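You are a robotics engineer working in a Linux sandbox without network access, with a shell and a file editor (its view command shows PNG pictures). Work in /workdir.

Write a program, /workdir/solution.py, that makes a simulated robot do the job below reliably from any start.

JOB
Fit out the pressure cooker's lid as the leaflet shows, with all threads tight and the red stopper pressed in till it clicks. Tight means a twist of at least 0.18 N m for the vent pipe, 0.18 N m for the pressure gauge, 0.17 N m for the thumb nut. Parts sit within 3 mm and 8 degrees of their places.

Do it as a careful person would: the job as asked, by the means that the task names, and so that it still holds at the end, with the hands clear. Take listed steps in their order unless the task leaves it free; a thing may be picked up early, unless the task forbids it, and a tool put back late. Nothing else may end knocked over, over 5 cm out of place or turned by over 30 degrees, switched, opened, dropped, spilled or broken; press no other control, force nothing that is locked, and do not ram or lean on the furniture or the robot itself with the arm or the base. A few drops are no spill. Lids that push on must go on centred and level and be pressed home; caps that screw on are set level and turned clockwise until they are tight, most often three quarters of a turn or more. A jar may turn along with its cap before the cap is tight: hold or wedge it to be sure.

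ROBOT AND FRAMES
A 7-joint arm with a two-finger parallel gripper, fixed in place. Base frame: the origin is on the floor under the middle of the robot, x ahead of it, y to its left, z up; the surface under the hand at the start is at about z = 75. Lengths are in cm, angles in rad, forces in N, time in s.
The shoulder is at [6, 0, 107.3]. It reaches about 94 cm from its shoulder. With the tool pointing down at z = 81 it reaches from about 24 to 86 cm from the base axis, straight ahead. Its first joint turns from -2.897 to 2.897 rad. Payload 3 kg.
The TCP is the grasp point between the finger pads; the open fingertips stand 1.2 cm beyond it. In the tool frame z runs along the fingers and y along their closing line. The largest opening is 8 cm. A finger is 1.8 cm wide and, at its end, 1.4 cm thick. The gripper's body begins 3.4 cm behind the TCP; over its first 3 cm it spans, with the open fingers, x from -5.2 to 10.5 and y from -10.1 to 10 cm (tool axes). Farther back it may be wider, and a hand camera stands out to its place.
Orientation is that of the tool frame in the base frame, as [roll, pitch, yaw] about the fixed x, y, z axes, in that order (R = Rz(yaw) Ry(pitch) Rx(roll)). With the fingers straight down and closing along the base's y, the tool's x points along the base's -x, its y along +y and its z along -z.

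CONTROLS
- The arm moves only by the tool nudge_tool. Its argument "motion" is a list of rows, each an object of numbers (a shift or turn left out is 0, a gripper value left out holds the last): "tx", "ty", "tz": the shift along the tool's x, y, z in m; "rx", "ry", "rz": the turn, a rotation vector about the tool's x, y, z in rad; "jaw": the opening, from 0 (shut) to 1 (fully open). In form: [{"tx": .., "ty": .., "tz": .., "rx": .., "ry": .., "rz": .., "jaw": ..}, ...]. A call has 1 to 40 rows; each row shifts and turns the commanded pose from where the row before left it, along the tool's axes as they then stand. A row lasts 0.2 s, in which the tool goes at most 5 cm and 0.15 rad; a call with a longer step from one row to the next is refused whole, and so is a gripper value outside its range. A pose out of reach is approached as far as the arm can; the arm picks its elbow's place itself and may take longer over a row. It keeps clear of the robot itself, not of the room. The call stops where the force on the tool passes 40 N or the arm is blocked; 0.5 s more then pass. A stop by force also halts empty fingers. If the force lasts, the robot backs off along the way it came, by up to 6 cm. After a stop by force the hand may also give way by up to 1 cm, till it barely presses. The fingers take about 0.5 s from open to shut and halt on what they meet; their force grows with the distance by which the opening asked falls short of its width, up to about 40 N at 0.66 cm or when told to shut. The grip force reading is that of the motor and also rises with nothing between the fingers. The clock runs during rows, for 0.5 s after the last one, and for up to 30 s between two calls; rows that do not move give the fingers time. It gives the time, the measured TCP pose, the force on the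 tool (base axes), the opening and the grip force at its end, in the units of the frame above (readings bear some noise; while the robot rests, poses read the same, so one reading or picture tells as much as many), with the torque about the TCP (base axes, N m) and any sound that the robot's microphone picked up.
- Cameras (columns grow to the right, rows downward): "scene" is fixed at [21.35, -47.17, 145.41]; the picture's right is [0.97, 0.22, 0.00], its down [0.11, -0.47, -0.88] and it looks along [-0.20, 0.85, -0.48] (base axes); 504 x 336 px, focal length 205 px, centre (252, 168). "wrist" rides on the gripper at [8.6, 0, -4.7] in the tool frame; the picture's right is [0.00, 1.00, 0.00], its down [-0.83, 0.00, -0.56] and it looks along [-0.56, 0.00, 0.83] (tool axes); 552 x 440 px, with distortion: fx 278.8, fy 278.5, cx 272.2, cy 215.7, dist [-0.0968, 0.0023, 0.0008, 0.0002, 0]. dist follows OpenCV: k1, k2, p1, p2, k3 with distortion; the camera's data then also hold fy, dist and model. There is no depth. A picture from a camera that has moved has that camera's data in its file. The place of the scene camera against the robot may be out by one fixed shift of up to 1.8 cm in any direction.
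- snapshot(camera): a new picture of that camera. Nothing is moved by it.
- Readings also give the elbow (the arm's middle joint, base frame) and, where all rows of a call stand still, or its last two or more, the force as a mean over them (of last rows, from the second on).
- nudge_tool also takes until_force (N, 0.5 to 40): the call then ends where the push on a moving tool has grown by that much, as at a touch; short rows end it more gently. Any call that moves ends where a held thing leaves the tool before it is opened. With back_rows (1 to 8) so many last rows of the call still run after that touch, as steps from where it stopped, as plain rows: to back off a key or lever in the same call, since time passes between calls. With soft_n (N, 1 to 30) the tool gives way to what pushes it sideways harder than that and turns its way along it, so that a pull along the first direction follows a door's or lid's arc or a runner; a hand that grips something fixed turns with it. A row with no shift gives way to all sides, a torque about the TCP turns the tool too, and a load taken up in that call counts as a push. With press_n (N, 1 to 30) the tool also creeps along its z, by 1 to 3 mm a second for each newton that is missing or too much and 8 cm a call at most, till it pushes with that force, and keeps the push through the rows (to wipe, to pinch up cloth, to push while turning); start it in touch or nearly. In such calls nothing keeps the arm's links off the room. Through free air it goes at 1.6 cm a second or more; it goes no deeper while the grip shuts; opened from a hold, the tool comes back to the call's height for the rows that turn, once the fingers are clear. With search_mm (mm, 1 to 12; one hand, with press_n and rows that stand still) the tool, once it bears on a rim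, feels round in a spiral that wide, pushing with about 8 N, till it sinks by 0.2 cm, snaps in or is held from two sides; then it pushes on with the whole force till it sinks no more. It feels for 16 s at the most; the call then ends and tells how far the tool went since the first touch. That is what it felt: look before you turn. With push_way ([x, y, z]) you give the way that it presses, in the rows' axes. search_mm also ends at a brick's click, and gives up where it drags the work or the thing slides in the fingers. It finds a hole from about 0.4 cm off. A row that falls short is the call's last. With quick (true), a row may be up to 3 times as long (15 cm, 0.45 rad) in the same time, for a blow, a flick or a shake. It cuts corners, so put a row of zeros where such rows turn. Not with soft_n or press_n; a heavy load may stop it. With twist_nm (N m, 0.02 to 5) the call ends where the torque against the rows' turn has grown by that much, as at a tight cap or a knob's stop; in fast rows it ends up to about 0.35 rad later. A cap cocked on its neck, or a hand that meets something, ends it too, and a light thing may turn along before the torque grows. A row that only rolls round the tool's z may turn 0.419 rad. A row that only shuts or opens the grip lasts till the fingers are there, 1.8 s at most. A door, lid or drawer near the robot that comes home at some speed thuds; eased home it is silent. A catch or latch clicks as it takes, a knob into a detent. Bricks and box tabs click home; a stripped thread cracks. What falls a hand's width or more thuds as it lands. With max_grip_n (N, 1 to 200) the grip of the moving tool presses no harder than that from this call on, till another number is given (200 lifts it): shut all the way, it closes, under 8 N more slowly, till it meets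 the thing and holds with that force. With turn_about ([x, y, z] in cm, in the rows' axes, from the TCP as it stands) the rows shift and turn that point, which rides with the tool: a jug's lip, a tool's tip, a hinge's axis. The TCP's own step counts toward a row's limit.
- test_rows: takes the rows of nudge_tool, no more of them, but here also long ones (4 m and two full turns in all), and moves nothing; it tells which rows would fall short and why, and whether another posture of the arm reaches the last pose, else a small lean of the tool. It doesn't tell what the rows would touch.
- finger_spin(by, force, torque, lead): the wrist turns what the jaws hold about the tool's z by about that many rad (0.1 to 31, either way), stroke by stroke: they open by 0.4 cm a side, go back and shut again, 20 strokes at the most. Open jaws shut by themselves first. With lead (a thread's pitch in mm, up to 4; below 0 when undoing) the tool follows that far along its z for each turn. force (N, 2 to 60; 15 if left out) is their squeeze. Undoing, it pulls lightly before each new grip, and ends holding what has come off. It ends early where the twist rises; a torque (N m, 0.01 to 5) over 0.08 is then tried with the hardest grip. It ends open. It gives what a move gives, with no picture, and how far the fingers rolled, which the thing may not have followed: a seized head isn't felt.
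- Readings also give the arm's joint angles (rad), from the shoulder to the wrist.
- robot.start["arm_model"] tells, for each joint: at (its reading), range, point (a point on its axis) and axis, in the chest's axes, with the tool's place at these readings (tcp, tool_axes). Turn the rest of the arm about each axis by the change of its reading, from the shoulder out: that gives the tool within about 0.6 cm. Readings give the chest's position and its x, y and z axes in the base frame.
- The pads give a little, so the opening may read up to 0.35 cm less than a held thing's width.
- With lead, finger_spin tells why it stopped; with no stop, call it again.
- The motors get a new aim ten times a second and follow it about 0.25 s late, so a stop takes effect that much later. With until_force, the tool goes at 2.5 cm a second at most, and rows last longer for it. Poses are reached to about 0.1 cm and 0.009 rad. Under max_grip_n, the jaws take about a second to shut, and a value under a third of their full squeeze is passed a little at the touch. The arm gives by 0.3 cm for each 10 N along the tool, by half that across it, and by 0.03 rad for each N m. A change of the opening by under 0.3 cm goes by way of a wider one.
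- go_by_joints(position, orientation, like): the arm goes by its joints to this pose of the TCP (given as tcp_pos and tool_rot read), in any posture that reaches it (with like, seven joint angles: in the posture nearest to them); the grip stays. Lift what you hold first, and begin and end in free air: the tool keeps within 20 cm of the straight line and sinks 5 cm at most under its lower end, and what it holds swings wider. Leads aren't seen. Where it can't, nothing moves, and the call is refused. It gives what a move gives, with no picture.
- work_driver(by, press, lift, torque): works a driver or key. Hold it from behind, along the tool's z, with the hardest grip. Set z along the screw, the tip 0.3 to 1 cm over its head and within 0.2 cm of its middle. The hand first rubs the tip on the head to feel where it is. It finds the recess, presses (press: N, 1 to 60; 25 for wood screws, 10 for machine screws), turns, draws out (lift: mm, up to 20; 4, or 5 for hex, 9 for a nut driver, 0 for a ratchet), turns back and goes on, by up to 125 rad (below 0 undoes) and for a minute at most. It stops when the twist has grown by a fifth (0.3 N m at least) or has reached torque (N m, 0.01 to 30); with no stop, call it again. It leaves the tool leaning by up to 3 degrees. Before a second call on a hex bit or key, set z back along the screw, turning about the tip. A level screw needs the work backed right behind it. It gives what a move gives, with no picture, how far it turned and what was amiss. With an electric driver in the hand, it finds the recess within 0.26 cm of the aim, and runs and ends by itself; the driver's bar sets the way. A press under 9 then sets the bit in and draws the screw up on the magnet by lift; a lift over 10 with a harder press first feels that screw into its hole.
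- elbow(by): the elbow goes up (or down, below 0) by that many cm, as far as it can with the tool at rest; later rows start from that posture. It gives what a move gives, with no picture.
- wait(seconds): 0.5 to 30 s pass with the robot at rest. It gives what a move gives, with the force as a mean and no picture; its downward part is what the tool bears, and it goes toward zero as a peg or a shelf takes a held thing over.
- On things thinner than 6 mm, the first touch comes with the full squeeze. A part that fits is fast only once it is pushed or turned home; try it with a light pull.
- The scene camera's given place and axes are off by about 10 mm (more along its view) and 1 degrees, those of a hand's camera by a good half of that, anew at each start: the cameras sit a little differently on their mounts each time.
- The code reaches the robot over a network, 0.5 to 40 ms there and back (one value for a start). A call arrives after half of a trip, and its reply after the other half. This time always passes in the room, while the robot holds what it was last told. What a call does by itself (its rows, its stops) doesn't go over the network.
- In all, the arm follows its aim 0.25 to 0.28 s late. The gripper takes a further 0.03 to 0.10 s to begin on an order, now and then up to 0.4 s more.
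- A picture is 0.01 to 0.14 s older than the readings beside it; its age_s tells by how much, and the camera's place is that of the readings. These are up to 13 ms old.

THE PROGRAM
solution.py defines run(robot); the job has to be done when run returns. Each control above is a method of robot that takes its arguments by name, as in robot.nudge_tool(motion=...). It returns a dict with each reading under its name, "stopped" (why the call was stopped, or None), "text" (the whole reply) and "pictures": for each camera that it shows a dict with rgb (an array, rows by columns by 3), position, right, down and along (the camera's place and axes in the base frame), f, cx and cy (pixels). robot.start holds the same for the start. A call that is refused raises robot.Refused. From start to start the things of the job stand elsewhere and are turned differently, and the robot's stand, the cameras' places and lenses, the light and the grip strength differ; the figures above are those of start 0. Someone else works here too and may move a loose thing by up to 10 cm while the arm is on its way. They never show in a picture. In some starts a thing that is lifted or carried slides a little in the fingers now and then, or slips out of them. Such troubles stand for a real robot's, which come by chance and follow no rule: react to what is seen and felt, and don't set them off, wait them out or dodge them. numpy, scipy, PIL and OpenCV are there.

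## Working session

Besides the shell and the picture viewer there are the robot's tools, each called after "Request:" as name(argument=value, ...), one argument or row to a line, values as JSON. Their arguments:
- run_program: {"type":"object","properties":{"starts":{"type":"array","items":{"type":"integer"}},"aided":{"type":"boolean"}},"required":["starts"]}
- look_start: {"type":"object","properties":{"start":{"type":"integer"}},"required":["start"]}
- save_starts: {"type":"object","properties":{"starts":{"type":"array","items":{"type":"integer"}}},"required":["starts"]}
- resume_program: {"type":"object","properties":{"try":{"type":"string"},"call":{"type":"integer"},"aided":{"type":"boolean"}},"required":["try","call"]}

Start 0 reads:
clock: 0.0
tcp_pos: [36.3, 42.61, 104.4]
tool_rot: [-3.141, 0.0, -3.142]
contact_force: [0.3, -0.1, -0.4]
moment: [0.01, 0.01, -0.01]
opening: 8.02
grasp_force: 0.1
joint angles: [0.948, -0.044, 0.005, 2.196, 0.0, 0.991, 0.953]
elbow: [10.01, 5.58, 139.27]
chest position: [0.0, 0.0, 107.31]
chest axes: [[1.0, 0.0, 0.0], [0.0, 1.0, 0.0], [0.0, 0.0, 1.0]]
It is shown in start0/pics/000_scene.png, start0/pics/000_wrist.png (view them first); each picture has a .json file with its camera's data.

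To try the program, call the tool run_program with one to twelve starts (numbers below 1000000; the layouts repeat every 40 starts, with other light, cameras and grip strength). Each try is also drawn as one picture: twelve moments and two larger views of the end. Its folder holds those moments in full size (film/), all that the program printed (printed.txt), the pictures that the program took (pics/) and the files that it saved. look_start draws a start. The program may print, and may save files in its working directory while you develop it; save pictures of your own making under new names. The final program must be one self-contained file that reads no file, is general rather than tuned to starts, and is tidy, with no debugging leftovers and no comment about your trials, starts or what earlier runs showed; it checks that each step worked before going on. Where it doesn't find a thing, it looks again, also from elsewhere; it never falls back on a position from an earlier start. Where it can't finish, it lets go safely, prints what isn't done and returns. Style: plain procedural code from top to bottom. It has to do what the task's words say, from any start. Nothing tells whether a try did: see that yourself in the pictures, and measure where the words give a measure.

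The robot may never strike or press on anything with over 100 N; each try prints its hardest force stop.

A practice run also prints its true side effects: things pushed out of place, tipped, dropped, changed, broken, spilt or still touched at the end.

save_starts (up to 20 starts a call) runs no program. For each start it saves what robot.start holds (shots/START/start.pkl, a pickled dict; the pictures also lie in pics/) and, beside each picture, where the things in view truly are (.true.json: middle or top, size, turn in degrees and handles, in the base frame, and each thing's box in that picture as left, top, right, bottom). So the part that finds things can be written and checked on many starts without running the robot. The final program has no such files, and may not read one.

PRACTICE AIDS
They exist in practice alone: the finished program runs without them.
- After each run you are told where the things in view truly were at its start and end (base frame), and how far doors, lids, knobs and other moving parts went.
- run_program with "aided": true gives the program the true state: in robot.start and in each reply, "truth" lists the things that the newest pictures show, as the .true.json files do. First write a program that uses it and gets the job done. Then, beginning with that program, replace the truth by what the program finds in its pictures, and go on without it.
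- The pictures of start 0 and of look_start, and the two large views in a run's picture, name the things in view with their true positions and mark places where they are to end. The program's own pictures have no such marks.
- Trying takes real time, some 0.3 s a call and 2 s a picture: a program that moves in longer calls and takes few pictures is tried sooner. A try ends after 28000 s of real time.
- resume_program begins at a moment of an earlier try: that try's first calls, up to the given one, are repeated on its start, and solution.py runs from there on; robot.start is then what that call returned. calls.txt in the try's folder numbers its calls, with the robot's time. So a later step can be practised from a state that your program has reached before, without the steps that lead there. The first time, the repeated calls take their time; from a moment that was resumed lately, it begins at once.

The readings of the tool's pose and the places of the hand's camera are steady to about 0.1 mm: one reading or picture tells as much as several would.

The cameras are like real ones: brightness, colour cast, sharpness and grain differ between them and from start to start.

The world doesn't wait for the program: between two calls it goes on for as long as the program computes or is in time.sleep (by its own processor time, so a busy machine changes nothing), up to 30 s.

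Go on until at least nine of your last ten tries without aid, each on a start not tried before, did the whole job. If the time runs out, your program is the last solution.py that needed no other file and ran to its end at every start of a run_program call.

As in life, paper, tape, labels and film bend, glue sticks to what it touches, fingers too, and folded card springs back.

```bash
cd /workdir; ls -laR . | head -50; cat start0/pics/*.json
```

```text
.:
total 16
drwxr-xr-x  4 agent agent 4096 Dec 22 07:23 .
drwxr-xr-x 22 root  root  4096 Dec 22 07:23 ..
drwxr-xr-x  2 agent agent 4096 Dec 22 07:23 pics
drwxr-xr-x  3 agent agent 4096 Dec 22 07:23 start0

./pics:
total 8
drwxr-xr-x 2 agent agent 4096 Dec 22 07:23 .
drwxr-xr-x 4 agent agent 4096 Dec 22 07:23 ..

./start0:
total 12
drwxr-xr-x 3 agent agent 4096 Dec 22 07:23 .
drwxr-xr-x 4 agent agent 4096 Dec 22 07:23 ..
drwxr-xr-x 2 agent agent 4096 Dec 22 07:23 pics

./start0/pics:
total 584
drwxr-xr-x 2 agent agent   4096 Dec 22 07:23 .
drwxr-xr-x 3 agent agent   4096 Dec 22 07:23 ..
-rw-r--r-- 1 agent agent    196 Jan  1  1970 000_scene.json
-rw-r--r-- 1 agent agent 245599 Jan  1  1970 000_scene.png
-rw-r--r-- 1 agent agent    268 Jan  1  1970 000_wrist.json
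-rw-r--r-- 1 agent agent 334816 Jan  1  1970 000_wrist.png
{"position": [21.35, -47.17, 145.41], "right": [0.9747, 0.2235, 0.0], "down": [0.1079, -0.4704, -0.8758], "along": [-0.1957, 0.8537, -0.4827], "f": 205.3, "cx": 252.0, "cy": 168.0, "age_s": 0.096}{"position": [27.69, 42.58, 109.13], "right": [-0.0, 1.0, -0.0006], "down": [0.8278, 0.0003, 0.561], "along": [0.561, -0.0005, -0.8278], "f": 278.8, "cx": 272.2, "cy": 215.7, "fy": 278.5, "dist": [-0.0968, 0.0023, 0.0008, 0.0002, 0], "model": "radial", "age_s": 0.032}
```

View /workdir/start0/pics/000_scene.png

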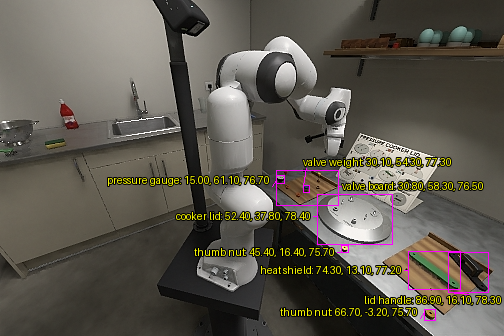

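View /workdir/start0/pics/000_wrist.png

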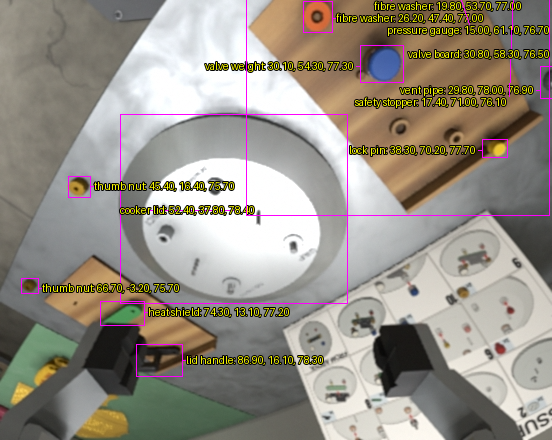

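Request:
save_starts(
  starts=[0,1,2,3,4,5,6,7,8,9,10,11,12,13,14,15,16,17,18,19],
)

```text
shots/0: start.pkl, pics/000_scene.true.json, pics/000_wrist.true.json
shots/1: start.pkl, pics/000_scene.true.json, pics/000_wrist.true.json
shots/2: start.pkl, pics/000_scene.true.json, pics/000_wrist.true.json
shots/3: start.pkl, pics/000_scene.true.json, pics/000_wrist.true.json
shots/4: start.pkl, pics/000_scene.true.json, pics/000_wrist.true.json
shots/5: start.pkl, pics/000_scene.true.json, pics/000_wrist.true.json
shots/6: start.pkl, pics/000_scene.true.json, pics/000_wrist.true.json
shots/7: start.pkl, pics/000_scene.true.json, pics/000_wrist.true.json
shots/8: start.pkl, pics/000_scene.true.json, pics/000_wrist.true.json
shots/9: start.pkl, pics/000_scene.true.json, pics/000_wrist.true.json
shots/10: start.pkl, pics/000_scene.true.json, pics/000_wrist.true.json
shots/11: start.pkl, pics/000_scene.true.json, pics/000_wrist.true.json
shots/12: start.pkl, pics/000_scene.true.json, pics/000_wrist.true.json
shots/13: start.pkl, pics/000_scene.true.json, pics/000_wrist.true.json
shots/14: start.pkl, pics/000_scene.true.json, pics/000_wrist.true.json
shots/15: start.pkl, pics/000_scene.true.json, pics/000_wrist.true.json
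shots/16: start.pkl, pics/000_scene.true.json, pics/000_wrist.true.json
shots/17: start.pkl, pics/000_scene.true.json, pics/000_wrist.true.json
shots/18: start.pkl, pics/000_scene.true.json, pics/000_wrist.true.json
shots/19: start.pkl, pics/000_scene.true.json, pics/000_wrist.true.json
```

```bash
cd /workdir; ls -R shots | head -30; cat shots/0/pics/*.true.json; nproc; free -g; python3 -V; pip list 2>/dev/null
```

```text
shots:
0
1
10
11
12
13
14
15
16
17
18
19
2
3
4
5
6
7
8
9

shots/0:
pics
start.pkl

shots/0/pics:
000_scene.json
000_scene.png
000_scene.true.json
{"time_s": 0.0, "things": [{"name": "cooker lid", "centre": [52.4, 37.8, 78.4], "size": [32.8, 32.8, 6.9], "yaw": -47.0, "tilt": 0, "foot_top_z": [75.0, 81.9], "box": [317, 194, 392, 244]}, {"name": "fibre washer", "centre": [19.8, 53.7, 77.0], "size": [2.6, 2.6, 0.6], "yaw": -45.0, "tilt": 0, "foot_top_z": [76.7, 77.3]}, {"name": "fibre washer", "centre": [26.2, 47.4, 77.0], "size": [2.6, 2.6, 0.6], "yaw": -45.0, "tilt": 0, "foot_top_z": [76.7, 77.3]}, {"name": "valve weight", "centre": [30.1, 54.3, 77.3], "size": [3.2, 3.2, 3.0], "yaw": -41.0, "tilt": 0, "foot_top_z": [75.8, 78.8], "box": [303, 185, 309, 192]}, {"name": "lock pin", "centre": [38.3, 70.2, 77.7], "size": [1.6, 1.6, 3.3], "yaw": 61.0, "tilt": 4, "foot_top_z": [75.9, 79.4]}, {"name": "heat shield", "centre": [74.3, 13.1, 77.2], "size": [15.6, 3.2, 0.8], "yaw": -52.0, "tilt": 0, "foot_top_z": [76.8, 77.6], "box": [408, 251, 460, 289]}, {"name": "lid handle", "centre": [86.9, 16.1, 78.3], "size": [15.0, 2.6, 5.0], "yaw": -82.0, "tilt": 0, "foot_top_z": [75.8, 80.8], "box": [448, 252, 488, 292]}, {"name": "vent pipe", "centre": [29.8, 78.0, 76.9], "size": [2.6, 2.6, 3.8], "yaw": -65.0, "tilt": 0, "foot_top_z": [75.0, 78.8]}, {"name": "pressure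 gauge", "centre": [15.0, 61.1, 76.7], "size": [4.8, 4.8, 3.4], "yaw": 77.0, "tilt": 0, "foot_top_z": [75.0, 78.4], "box": [276, 175, 284, 183]}, {"name": "safety stopper", "centre": [17.4, 71.0, 76.1], "size": [2.1, 2.1, 2.2], "yaw": -144.0, "tilt": 0, "foot_top_z": [75.0, 77.3]}, {"name": "thumb nut", "centre": [66.7, -3.2, 75.7], "size": [2.3, 2.3, 1.4], "yaw": 132.0, "tilt": 0, "foot_top_z": [75.0, 76.4], "box": [424, 309, 435, 320]}, {"name": "thumb nut", "centre": [45.4, 16.4, 75.7], "size": [2.3, 2.3, 1.4], "yaw": 58.0, "tilt": 0, "foot_top_z": [75.0, 76.4], "box": [341, 245, 348, 252]}, {"name": "valve board", "centre": [30.8, 58.3, 76.5], "size": [20.0, 30.0, 3.0], "yaw": -45.0, "tilt": 0, "foot_top_z": [75.0, 78.0], "box": [276, 170, 338, 205]}]}{"time_s": 0.0, "things": [{"name": "cooker lid", "centre": [52.4, 37.8, 78.4], "size": [32.8, 32.8, 6.9], "yaw": -47.0, "tilt": 0, "foot_top_z": [75.0, 81.9], "box": [120, 114, 347, 303]}, {"name": "fibre washer", "centre": [19.8, 53.7, 77.0], "size": [2.6, 2.6, 0.6], "yaw": -45.0, "tilt": 0, "foot_top_z": [76.7, 77.3], "box": [374, -70, 409, -35]}, {"name": "fibre washer", "centre": [26.2, 47.4, 77.0], "size": [2.6, 2.6, 0.6], "yaw": -45.0, "tilt": 0, "foot_top_z": [76.7, 77.3], "box": [303, 1, 332, 32]}, {"name": "valve weight", "centre": [30.1, 54.3, 77.3], "size": [3.2, 3.2, 3.0], "yaw": -41.0, "tilt": 0, "foot_top_z": [75.8, 78.8], "box": [360, 45, 403, 82]}, {"name": "lock pin", "centre": [38.3, 70.2, 77.7], "size": [1.6, 1.6, 3.3], "yaw": 61.0, "tilt": 4, "foot_top_z": [75.9, 79.4], "box": [482, 139, 507, 157]}, {"name": "heat shield", "centre": [74.3, 13.1, 77.2], "size": [15.6, 3.2, 0.8], "yaw": -52.0, "tilt": 0, "foot_top_z": [76.8, 77.6], "box": [100, 301, 144, 325]}, {"name": "lid handle", "centre": [86.9,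 16.1, 78.3], "size": [15.0, 2.6, 5.0], "yaw": -82.0, "tilt": 0, "foot_top_z": [75.8, 80.8], "box": [136, 344, 182, 376]}, {"name": "vent pipe", "centre": [29.8, 78.0, 76.9], "size": [2.6, 2.6, 3.8], "yaw": -65.0, "tilt": 0, "foot_top_z": [75.0, 78.8], "box": [540, 66, 577, 98]}, {"name": "pressure gauge", "centre": [15.0, 61.1, 76.7], "size": [4.8, 4.8, 3.4], "yaw": 77.0, "tilt": 0, "foot_top_z": [75.0, 78.4], "box": [444, -82, 495, -51]}, {"name": "safety stopper", "centre": [17.4, 71.0, 76.1], "size": [2.1, 2.1, 2.2], "yaw": -144.0, "tilt": 0, "foot_top_z": [75.0, 77.3], "box": [513, -48, 550, -11]}, {"name": "thumb nut", "centre": [66.7, -3.2, 75.7], "size": [2.3, 2.3, 1.4], "yaw": 132.0, "tilt": 0, "foot_top_z": [75.0, 76.4], "box": [21, 278, 38, 293]}, {"name": "thumb nut", "centre": [45.4, 16.4, 75.7], "size": [2.3, 2.3, 1.4], "yaw": 58.0, "tilt": 0, "foot_top_z": [75.0, 76.4], "box": [68, 176, 90, 197]}, {"name": "valve board", "centre": [30.8, 58.3, 76.5], "size": [20.0, 30.0, 3.0], "yaw": -45.0, "tilt": 0, "foot_top_z": [75.0, 78.0], "box": [246, -104, 549, 215]}]}2
               total        used        free      shared  buff/cache   available
Mem:               3           0           3           0           0           3
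Swap:              0           0           0
Python 3.13.15
```

Request:
save_starts(
  starts=[20,21,22,23,24,25,26,27,28,29,30,31,32,33,34,35,36,37,38,39],
)

```text
shots/20: start.pkl, pics/000_scene.true.json, pics/000_wrist.true.json
shots/21: start.pkl, pics/000_scene.true.json, pics/000_wrist.true.json
shots/22: start.pkl, pics/000_scene.true.json, pics/000_wrist.true.json
shots/23: start.pkl, pics/000_scene.true.json, pics/000_wrist.true.json
shots/24: start.pkl, pics/000_scene.true.json, pics/000_wrist.true.json
shots/25: start.pkl, pics/000_scene.true.json, pics/000_wrist.true.json
shots/26: start.pkl, pics/000_scene.true.json, pics/000_wrist.true.json
shots/27: start.pkl, pics/000_scene.true.json, pics/000_wrist.true.json
shots/28: start.pkl, pics/000_scene.true.json, pics/000_wrist.true.json
shots/29: start.pkl, pics/000_scene.true.json, pics/000_wrist.true.json
shots/30: start.pkl, pics/000_scene.true.json, pics/000_wrist.true.json
shots/31: start.pkl, pics/000_scene.true.json, pics/000_wrist.true.json
shots/32: start.pkl, pics/000_scene.true.json, pics/000_wrist.true.json
shots/33: start.pkl, pics/000_scene.true.json, pics/000_wrist.true.json
shots/34: start.pkl, pics/000_scene.true.json, pics/000_wrist.true.json
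shots/35: start.pkl, pics/000_scene.true.json, pics/000_wrist.true.json
shots/36: start.pkl, pics/000_scene.true.json, pics/000_wrist.true.json
shots/37: start.pkl, pics/000_scene.true.json, pics/000_wrist.true.json
shots/38: start.pkl, pics/000_scene.true.json, pics/000_wrist.true.json
shots/39: start.pkl, pics/000_scene.true.json, pics/000_wrist.true.json
```

```bash
cd /workdir; python3 -c "
import pickle
s=pickle.load(open('shots/0/start.pkl','rb'))
for k,v in s.items():
    if k=='pictures':
        for c,p in v.items(): print(c,{a:(b if a!='rgb' else b.shape) for a,b in p.items()})
    else: print(k,repr(v))
import numpy,scipy,cv2,PIL
print(numpy.__version__,scipy.__version__,cv2.__version__,PIL.__version__)
"; python3 -c "import matplotlib; print(matplotlib.__version__)"; python3 -c "import torch"; python3 -c "import sklearn"; which gcc cc g++
```

```text
stopped None
text 'clock: 0.0\ntcp_pos: [36.3, 42.61, 104.4]\ntool_rot: [-3.141, 0.0, -3.142]\ncontact_force: [0.3, -0.1, -0.4]\nmoment: [0.01, 0.01, -0.01]\nopening: 8.02\ngrasp_force: 0.1\njoint angles: [0.948, -0.044, 0.005, 2.196, 0.0, 0.991, 0.953]\nelbow: [10.01, 5.58, 139.27]\nchest position: [0.0, 0.0, 107.31]\nchest axes: [[1.0, 0.0, 0.0], [0.0, 1.0, 0.0], [0.0, 0.0, 1.0]]'
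clock 0.0
tcp_pos [36.3, 42.61, 104.4]
tool_rot [-3.141, 0.0, -3.142]
contact_force [0.3, -0.1, -0.4]
moment [0.01, 0.01, -0.01]
opening 8.02
grasp_force 0.1
joint angles [0.948, -0.044, 0.005, 2.196, 0.0, 0.991, 0.953]
elbow [10.01, 5.58, 139.27]
chest position [0.0, 0.0, 107.31]
chest axes [[1.0, 0.0, 0.0], [0.0, 1.0, 0.0], [0.0, 0.0, 1.0]]
scene {'position': array([ 21.35, -47.17, 145.41]), 'right': array([0.9747, 0.2235, 0.    ]), 'down': array([ 0.1079, -0.4704, -0.8758]), 'along': array([-0.1957,  0.8537, -0.4827]), 'f': 205.3, 'cx': 252.0, 'cy': 168.0, 'age_s': 0.096, 'rgb': (336, 504, 3)}
wrist {'position': array([ 27.69,  42.58, 109.13]), 'right': array([-0.e+00,  1.e+00, -6.e-04]), 'down': array([8.278e-01, 3.000e-04, 5.610e-01]), 'along': array([ 5.610e-01, -5.000e-04, -8.278e-01]), 'f': 278.8, 'cx': 272.2, 'cy': 215.7, 'fy': 278.5, 'dist': array([-0.0968,  0.0023,  0.0008,  0.0002,  0.    ]), 'model': 'radial', 'age_s': 0.032, 'rgb': (440, 552, 3)}
arm_model {'at': [0.94841, -0.04433, 0.00454, 2.19475, 0.00017, 0.991, 0.95278], 'range': [[-2.86234, 2.86234], [-1.72788, 1.72788], [-2.86234, 2.86234], [0.10472, 3.03687], [-2.86234, 2.86234], [-0.57596, 3.12414], [-3.64774, 2.07694]], 'point': [[6.0, 0.0, 0.0], [6.0, 0.0, 0.0], [5.18, -1.14, 31.57], [9.96, 5.58, 31.93], [31.19, 35.45, 17.8], [31.19, 35.45, 17.8], [36.29, 42.62, 7.1]], 'axis': [[0.0, 0.0, 1.0], [-0.8125, 0.583, 0.0], [-0.0258, -0.036, 0.999], [-0.8151, 0.5794, -0.0002], [0.4848, 0.6818, -0.5478], [-0.815, 0.5794, 0.0], [0.0001, 0.0, -1.0]], 'slides': [False, False, False, False, False, False, False], 'tcp': [36.29, 42.62, -2.9], 'tool_axes': [[-1.0, -0.0001, -0.0001], [-0.0001, 1.0, 0.0], [0.0001, 0.0, -1.0]]}
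2.3.5 1.16.1 4.12.0 12.3.0Traceback (most recent call last):
  File "<string>", line 1, in <module>
    import matplotlib; print(matplotlib.__version__)
    ^^^^^^^^^^^^^^^^^
ModuleNotFoundError: No module named 'matplotlib'
Traceback (most recent call last):
  File "<string>", line 1, in <module>
    import torch
ModuleNotFoundError: No module named 'torch'
Traceback (most recent call last):
  File "<string>", line 1, in <module>
    import sklearn
ModuleNotFoundError: No module named 'sklearn'
which: no gcc in (/usr/local/sbin:/usr/local/bin:/usr/sbin:/usr/bin:/sbin:/bin)
which: no cc in (/usr/local/sbin:/usr/local/bin:/usr/sbin:/usr/bin:/sbin:/bin)
which: no g++ in (/usr/local/sbin:/usr/local/bin:/usr/sbin:/usr/bin:/sbin:/bin)
```

```bash
cd /workdir; mkdir -p tools v; cat > tools/sheet.py <<'E'
import pickle,sys,numpy as np,cv2
def sheet(ims,cols,out,labels=None,scale=1):
    h=max(i.shape[0] for i in ims);w=max(i.shape[1] for i in ims)
    rows=(len(ims)+cols-1)//cols
    S=np.zeros((rows*h,cols*w,3),np.uint8)
    for k,i in enumerate(ims):
        if i.ndim==2:i=np.dstack([i]*3)
        r,c=divmod(k,cols);S[r*h:r*h+i.shape[0],c*w:c*w+i.shape[1]]=i
        if labels is not None: cv2.putText(S,str(labels[k]),(c*w+3,r*h+14),0,.5,(255,255,0),1)
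    if scale!=1:S=cv2.resize(S,None,fx=scale,fy=scale,interpolation=cv2.INTER_CUBIC if scale>1 else cv2.INTER_AREA)
    cv2.imwrite(out,S[...,::-1])
E
python3 -c "
import sys;sys.path.insert(0,'tools')
from sheet import *
S=[pickle.load(open(f'shots/{i}/start.pkl','rb')) for i in range(40)]
sheet([s['pictures']['wrist']['rgb'] for s in S[:12]],4,'v/a.png',range(12),.9)
sheet([s['pictures']['scene']['rgb'] for s in S[:12]],4,'v/b.png',range(12))
import json
for i,s in enumerate(S):
    T={}
    for c in('scene','wrist'):
        for t in json.load(open(f'shots/{i}/pics/000_{c}.true.json'))['things']: T[(t['name'],tuple(t['centre']))]=t
    L=[t for t in T.values() if t['name']=='cooker lid'][0]
    print(i,s['tcp_pos'],s['tool_rot'],L['centre'],L['yaw'],L['size'],len(T),s['pictures']['scene']['position'],round(s['pictures']['wrist']['f']),s['pictures']['wrist']['rgb'].shape)
"
```

```text
0 [36.3, 42.61, 104.4] [-3.141, 0.0, -3.142] [52.4, 37.8, 78.4] -47.0 [32.8, 32.8, 6.9] 13 [ 21.35 -47.17 145.41] 279 (440, 552, 3)
1 [41.97, 24.37, 107.15] [-3.141, 0.0, -3.142] [35.3, 43.3, 78.4] -47.0 [32.8, 32.8, 6.9] 13 [ 38.91  63.9  144.08] 279 (440, 552, 3)
2 [41.55, 25.05, 101.6] [-3.142, 0.0, 3.141] [45.8, 32.4, 78.4] -45.0 [32.8, 32.8, 6.9] 14 [ 23.57 -47.36 129.76] 279 (440, 552, 3)
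3 [47.09, 24.01, 101.52] [-3.142, 0.0, 3.141] [41.4, 47.7, 78.4] -45.0 [32.8, 32.8, 6.9] 13 [ 39.75  63.94 143.78] 279 (440, 552, 3)
4 [55.19, -1.46, 105.13] [3.141, 0.0, 3.141] [50.1, 40.0, 78.4] -45.0 [32.8, 32.8, 6.9] 13 [ 39.68  63.52 128.06] 279 (440, 552, 3)
5 [25.88, 36.83, 104.26] [3.141, 0.0, 3.142] [46.3, 40.8, 78.4] -44.0 [32.8, 32.8, 6.9] 13 [ 39.15 -62.38 145.16] 279 (440, 552, 3)
6 [39.83, 27.71, 110.5] [3.141, 0.0, 3.142] [58.9, 35.2, 78.4] -45.0 [32.8, 32.8, 6.9] 12 [  5.62 -47.61 144.79] 279 (440, 552, 3)
7 [12.93, 44.03, 111.96] [-3.141, 0.0, 3.141] [41.0, 39.6, 78.4] -40.0 [32.8, 32.8, 6.9] 13 [ 41.19 -62.42 145.31] 279 (440, 552, 3)
8 [51.4, -14.94, 109.61] [-3.141, 0.0, -3.141] [62.0, -4.9, 78.4] -88.0 [32.8, 32.8, 6.9] 13 [  7.64  64.52 129.07] 279 (440, 552, 3)
9 [11.5, 45.17, 101.33] [-3.142, 0.0, 3.141] [45.9, 43.7, 78.4] -43.0 [32.8, 32.8, 6.9] 13 [ 40.67 -46.99 145.8 ] 279 (440, 552, 3)
10 [38.82, 29.11, 111.37] [-3.142, 0.0, -3.142] [51.8, 3.8, 78.4] -94.0 [32.8, 32.8, 6.9] 13 [ 21.96  62.79 128.54] 279 (440, 552, 3)
11 [52.92, 7.12, 107.53] [-3.141, 0.0, 3.141] [37.8, 37.1, 78.4] -45.0 [32.8, 32.8, 6.9] 12 [ 23.19  64.11 144.05] 279 (440, 552, 3)
12 [49.0, 19.5, 102.2] [3.142, 0.0, 3.141] [44.8, 43.8, 78.4] -45.0 [32.8, 32.8, 6.9] 12 [  7.18  65.31 144.44] 279 (440, 552, 3)
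13 [35.69, 43.11, 102.12] [3.141, 0.0, -3.142] [52.0, 30.1, 78.4] -45.0 [32.8, 32.8, 6.9] 13 [ 40.5  -46.98 129.74] 279 (440, 552, 3)
14 [6.64, 46.74, 111.25] [-3.142, 0.0, -3.142] [51.4, 36.5, 78.4] -47.0 [32.8, 32.8, 6.9] 12 [ 39.01  63.89 144.04] 279 (440, 552, 3)
15 [46.88, 28.29, 103.33] [-3.141, 0.0, 3.141] [44.9, 37.1, 78.4] -45.0 [32.8, 32.8, 6.9] 13 [ 22.49  63.8  127.96] 279 (440, 552, 3)
16 [48.27, -4.82, 105.42] [-3.141, 0.0, 3.142] [63.2, -4.6, 78.4] -89.0 [32.8, 32.8, 6.9] 12 [  6.87  63.33 128.84] 279 (440, 552, 3)
17 [8.86, 36.73, 111.86] [3.141, 0.0, 3.142] [49.1, 40.2, 78.4] -47.0 [32.8, 32.8, 6.9] 12 [ 38.92  63.37 128.33] 279 (440, 552, 3)
18 [43.47, 25.68, 102.07] [3.141, 0.0, 3.142] [41.4, 33.6, 78.4] -45.0 [32.8, 32.8, 6.9] 13 [ 41.43 -48.03 144.75] 279 (440, 552, 3)
19 [42.6, 23.2, 101.2] [3.141, 0.0, -3.142] [38.6, 29.7, 78.4] -45.0 [32.8, 32.8, 6.9] 11 [ 41.5  -47.5  145.44] 279 (440, 552, 3)
20 [4.79, 43.46, 110.3] [-3.141, 0.0, -3.141] [52.0, 44.2, 78.4] -45.0 [32.8, 32.8, 6.9] 12 [ 39.56  63.65 144.02] 279 (440, 552, 3)
21 [40.02, 27.41, 108.32] [-3.141, 0.0, 3.142] [51.7, 29.2, 78.4] -47.0 [32.8, 32.8, 6.9] 13 [  6.28  48.14 128.58] 279 (440, 552, 3)
22 [41.86, 23.28, 109.53] [-3.141, 0.0, -3.142] [47.6, 46.2, 78.4] -45.0 [32.8, 32.8, 6.9] 13 [  6.56  64.12 144.22] 279 (440, 552, 3)
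23 [30.19, 37.97, 111.71] [-3.141, 0.0, 3.141] [40.5, 31.8, 78.4] -42.0 [32.8, 32.8, 6.9] 13 [ 40.44 -47.26 129.21] 279 (440, 552, 3)
24 [3.38, 41.81, 106.08] [3.141, 0.0, -3.141] [37.5, 36.8, 78.4] -40.0 [32.8, 32.8, 6.9] 12 [ 39.94  63.54 144.03] 279 (440, 552, 3)
25 [18.58, 33.9, 102.4] [-3.141, 0.0, 3.141] [50.9, 28.9, 78.4] -47.0 [32.8, 32.8, 6.9] 13 [ 40.3   49.13 143.82] 279 (440, 552, 3)
26 [12.75, 43.18, 102.1] [3.141, 0.0, -3.141] [48.6, 33.8, 78.4] -43.0 [32.8, 32.8, 6.9] 13 [ 21.68  63.49 127.98] 279 (440, 552, 3)
27 [49.31, 20.04, 107.48] [-3.141, 0.0, 3.141] [45.8, 29.6, 78.4] -43.0 [32.8, 32.8, 6.9] 13 [  7.04  49.8  128.41] 279 (440, 552, 3)
28 [13.31, 40.76, 102.67] [-3.142, 0.0, 3.141] [55.5, 40.7, 78.4] -45.0 [32.8, 32.8, 6.9] 13 [ 39.1  -47.48 145.06] 279 (440, 552, 3)
29 [45.94, 21.01, 110.52] [-3.142, 0.0, -3.142] [49.9, 35.6, 78.4] -132.0 [32.8, 32.8, 6.9] 12 [ 23.46 -47.95 144.84] 279 (440, 552, 3)
30 [-0.02, 50.25, 110.43] [-3.141, 0.0, 3.141] [39.5, 40.3, 78.4] -48.0 [32.8, 32.8, 6.9] 13 [ 21.73  63.47 144.08] 279 (440, 552, 3)
31 [22.18, 38.96, 109.0] [3.141, 0.0, 3.142] [43.8, 27.6, 78.4] -45.0 [32.8, 32.8, 6.9] 13 [ 40.5   63.33 128.19] 279 (440, 552, 3)
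32 [39.73, 10.39, 109.27] [3.142, 0.0, 3.141] [42.4, 43.4, 78.4] -45.0 [32.8, 32.8, 6.9] 12 [  6.34  49.14 144.11] 279 (440, 552, 3)
33 [24.09, 37.56, 107.93] [3.142, 0.0, -3.142] [39.4, 45.8, 78.4] -43.0 [32.8, 32.8, 6.9] 12 [ 38.37 -47.58 129.44] 279 (440, 552, 3)
34 [32.55, 45.58, 106.93] [-3.142, 0.0, -3.142] [55.2, 33.1, 78.4] -45.0 [32.8, 32.8, 6.9] 13 [ 24.2  -47.77 145.91] 279 (440, 552, 3)
35 [36.1, 25.97, 109.11] [3.142, 0.0, -3.141] [68.0, -0.5, 78.4] -90.0 [32.8, 32.8, 6.9] 12 [ 41.23  48.91 144.13] 279 (440, 552, 3)
36 [42.95, 8.25, 101.14] [3.142, 0.0, 3.142] [47.7, 32.7, 78.4] 129.0 [32.8, 32.8, 6.9] 8 [ 21.67 -47.59 128.75] 279 (440, 552, 3)
37 [53.91, 7.05, 110.79] [3.142, 0.0, 3.141] [52.1, 36.9, 78.4] -47.0 [32.8, 32.8, 6.9] 12 [  5.98  63.27 144.36] 279 (440, 552, 3)
38 [18.22, 36.48, 108.18] [3.141, 0.0, 3.142] [48.4, 40.7, 78.4] -45.0 [32.8, 32.8, 6.9] 13 [  6.15  63.58 128.24] 279 (440, 552, 3)
39 [40.65, 8.48, 109.73] [-3.142, 0.0, -3.141] [41.3, 33.6, 78.4] -45.0 [32.8, 32.8, 6.9] 12 [  6.07  49.01 143.93] 279 (440, 552, 3)
```

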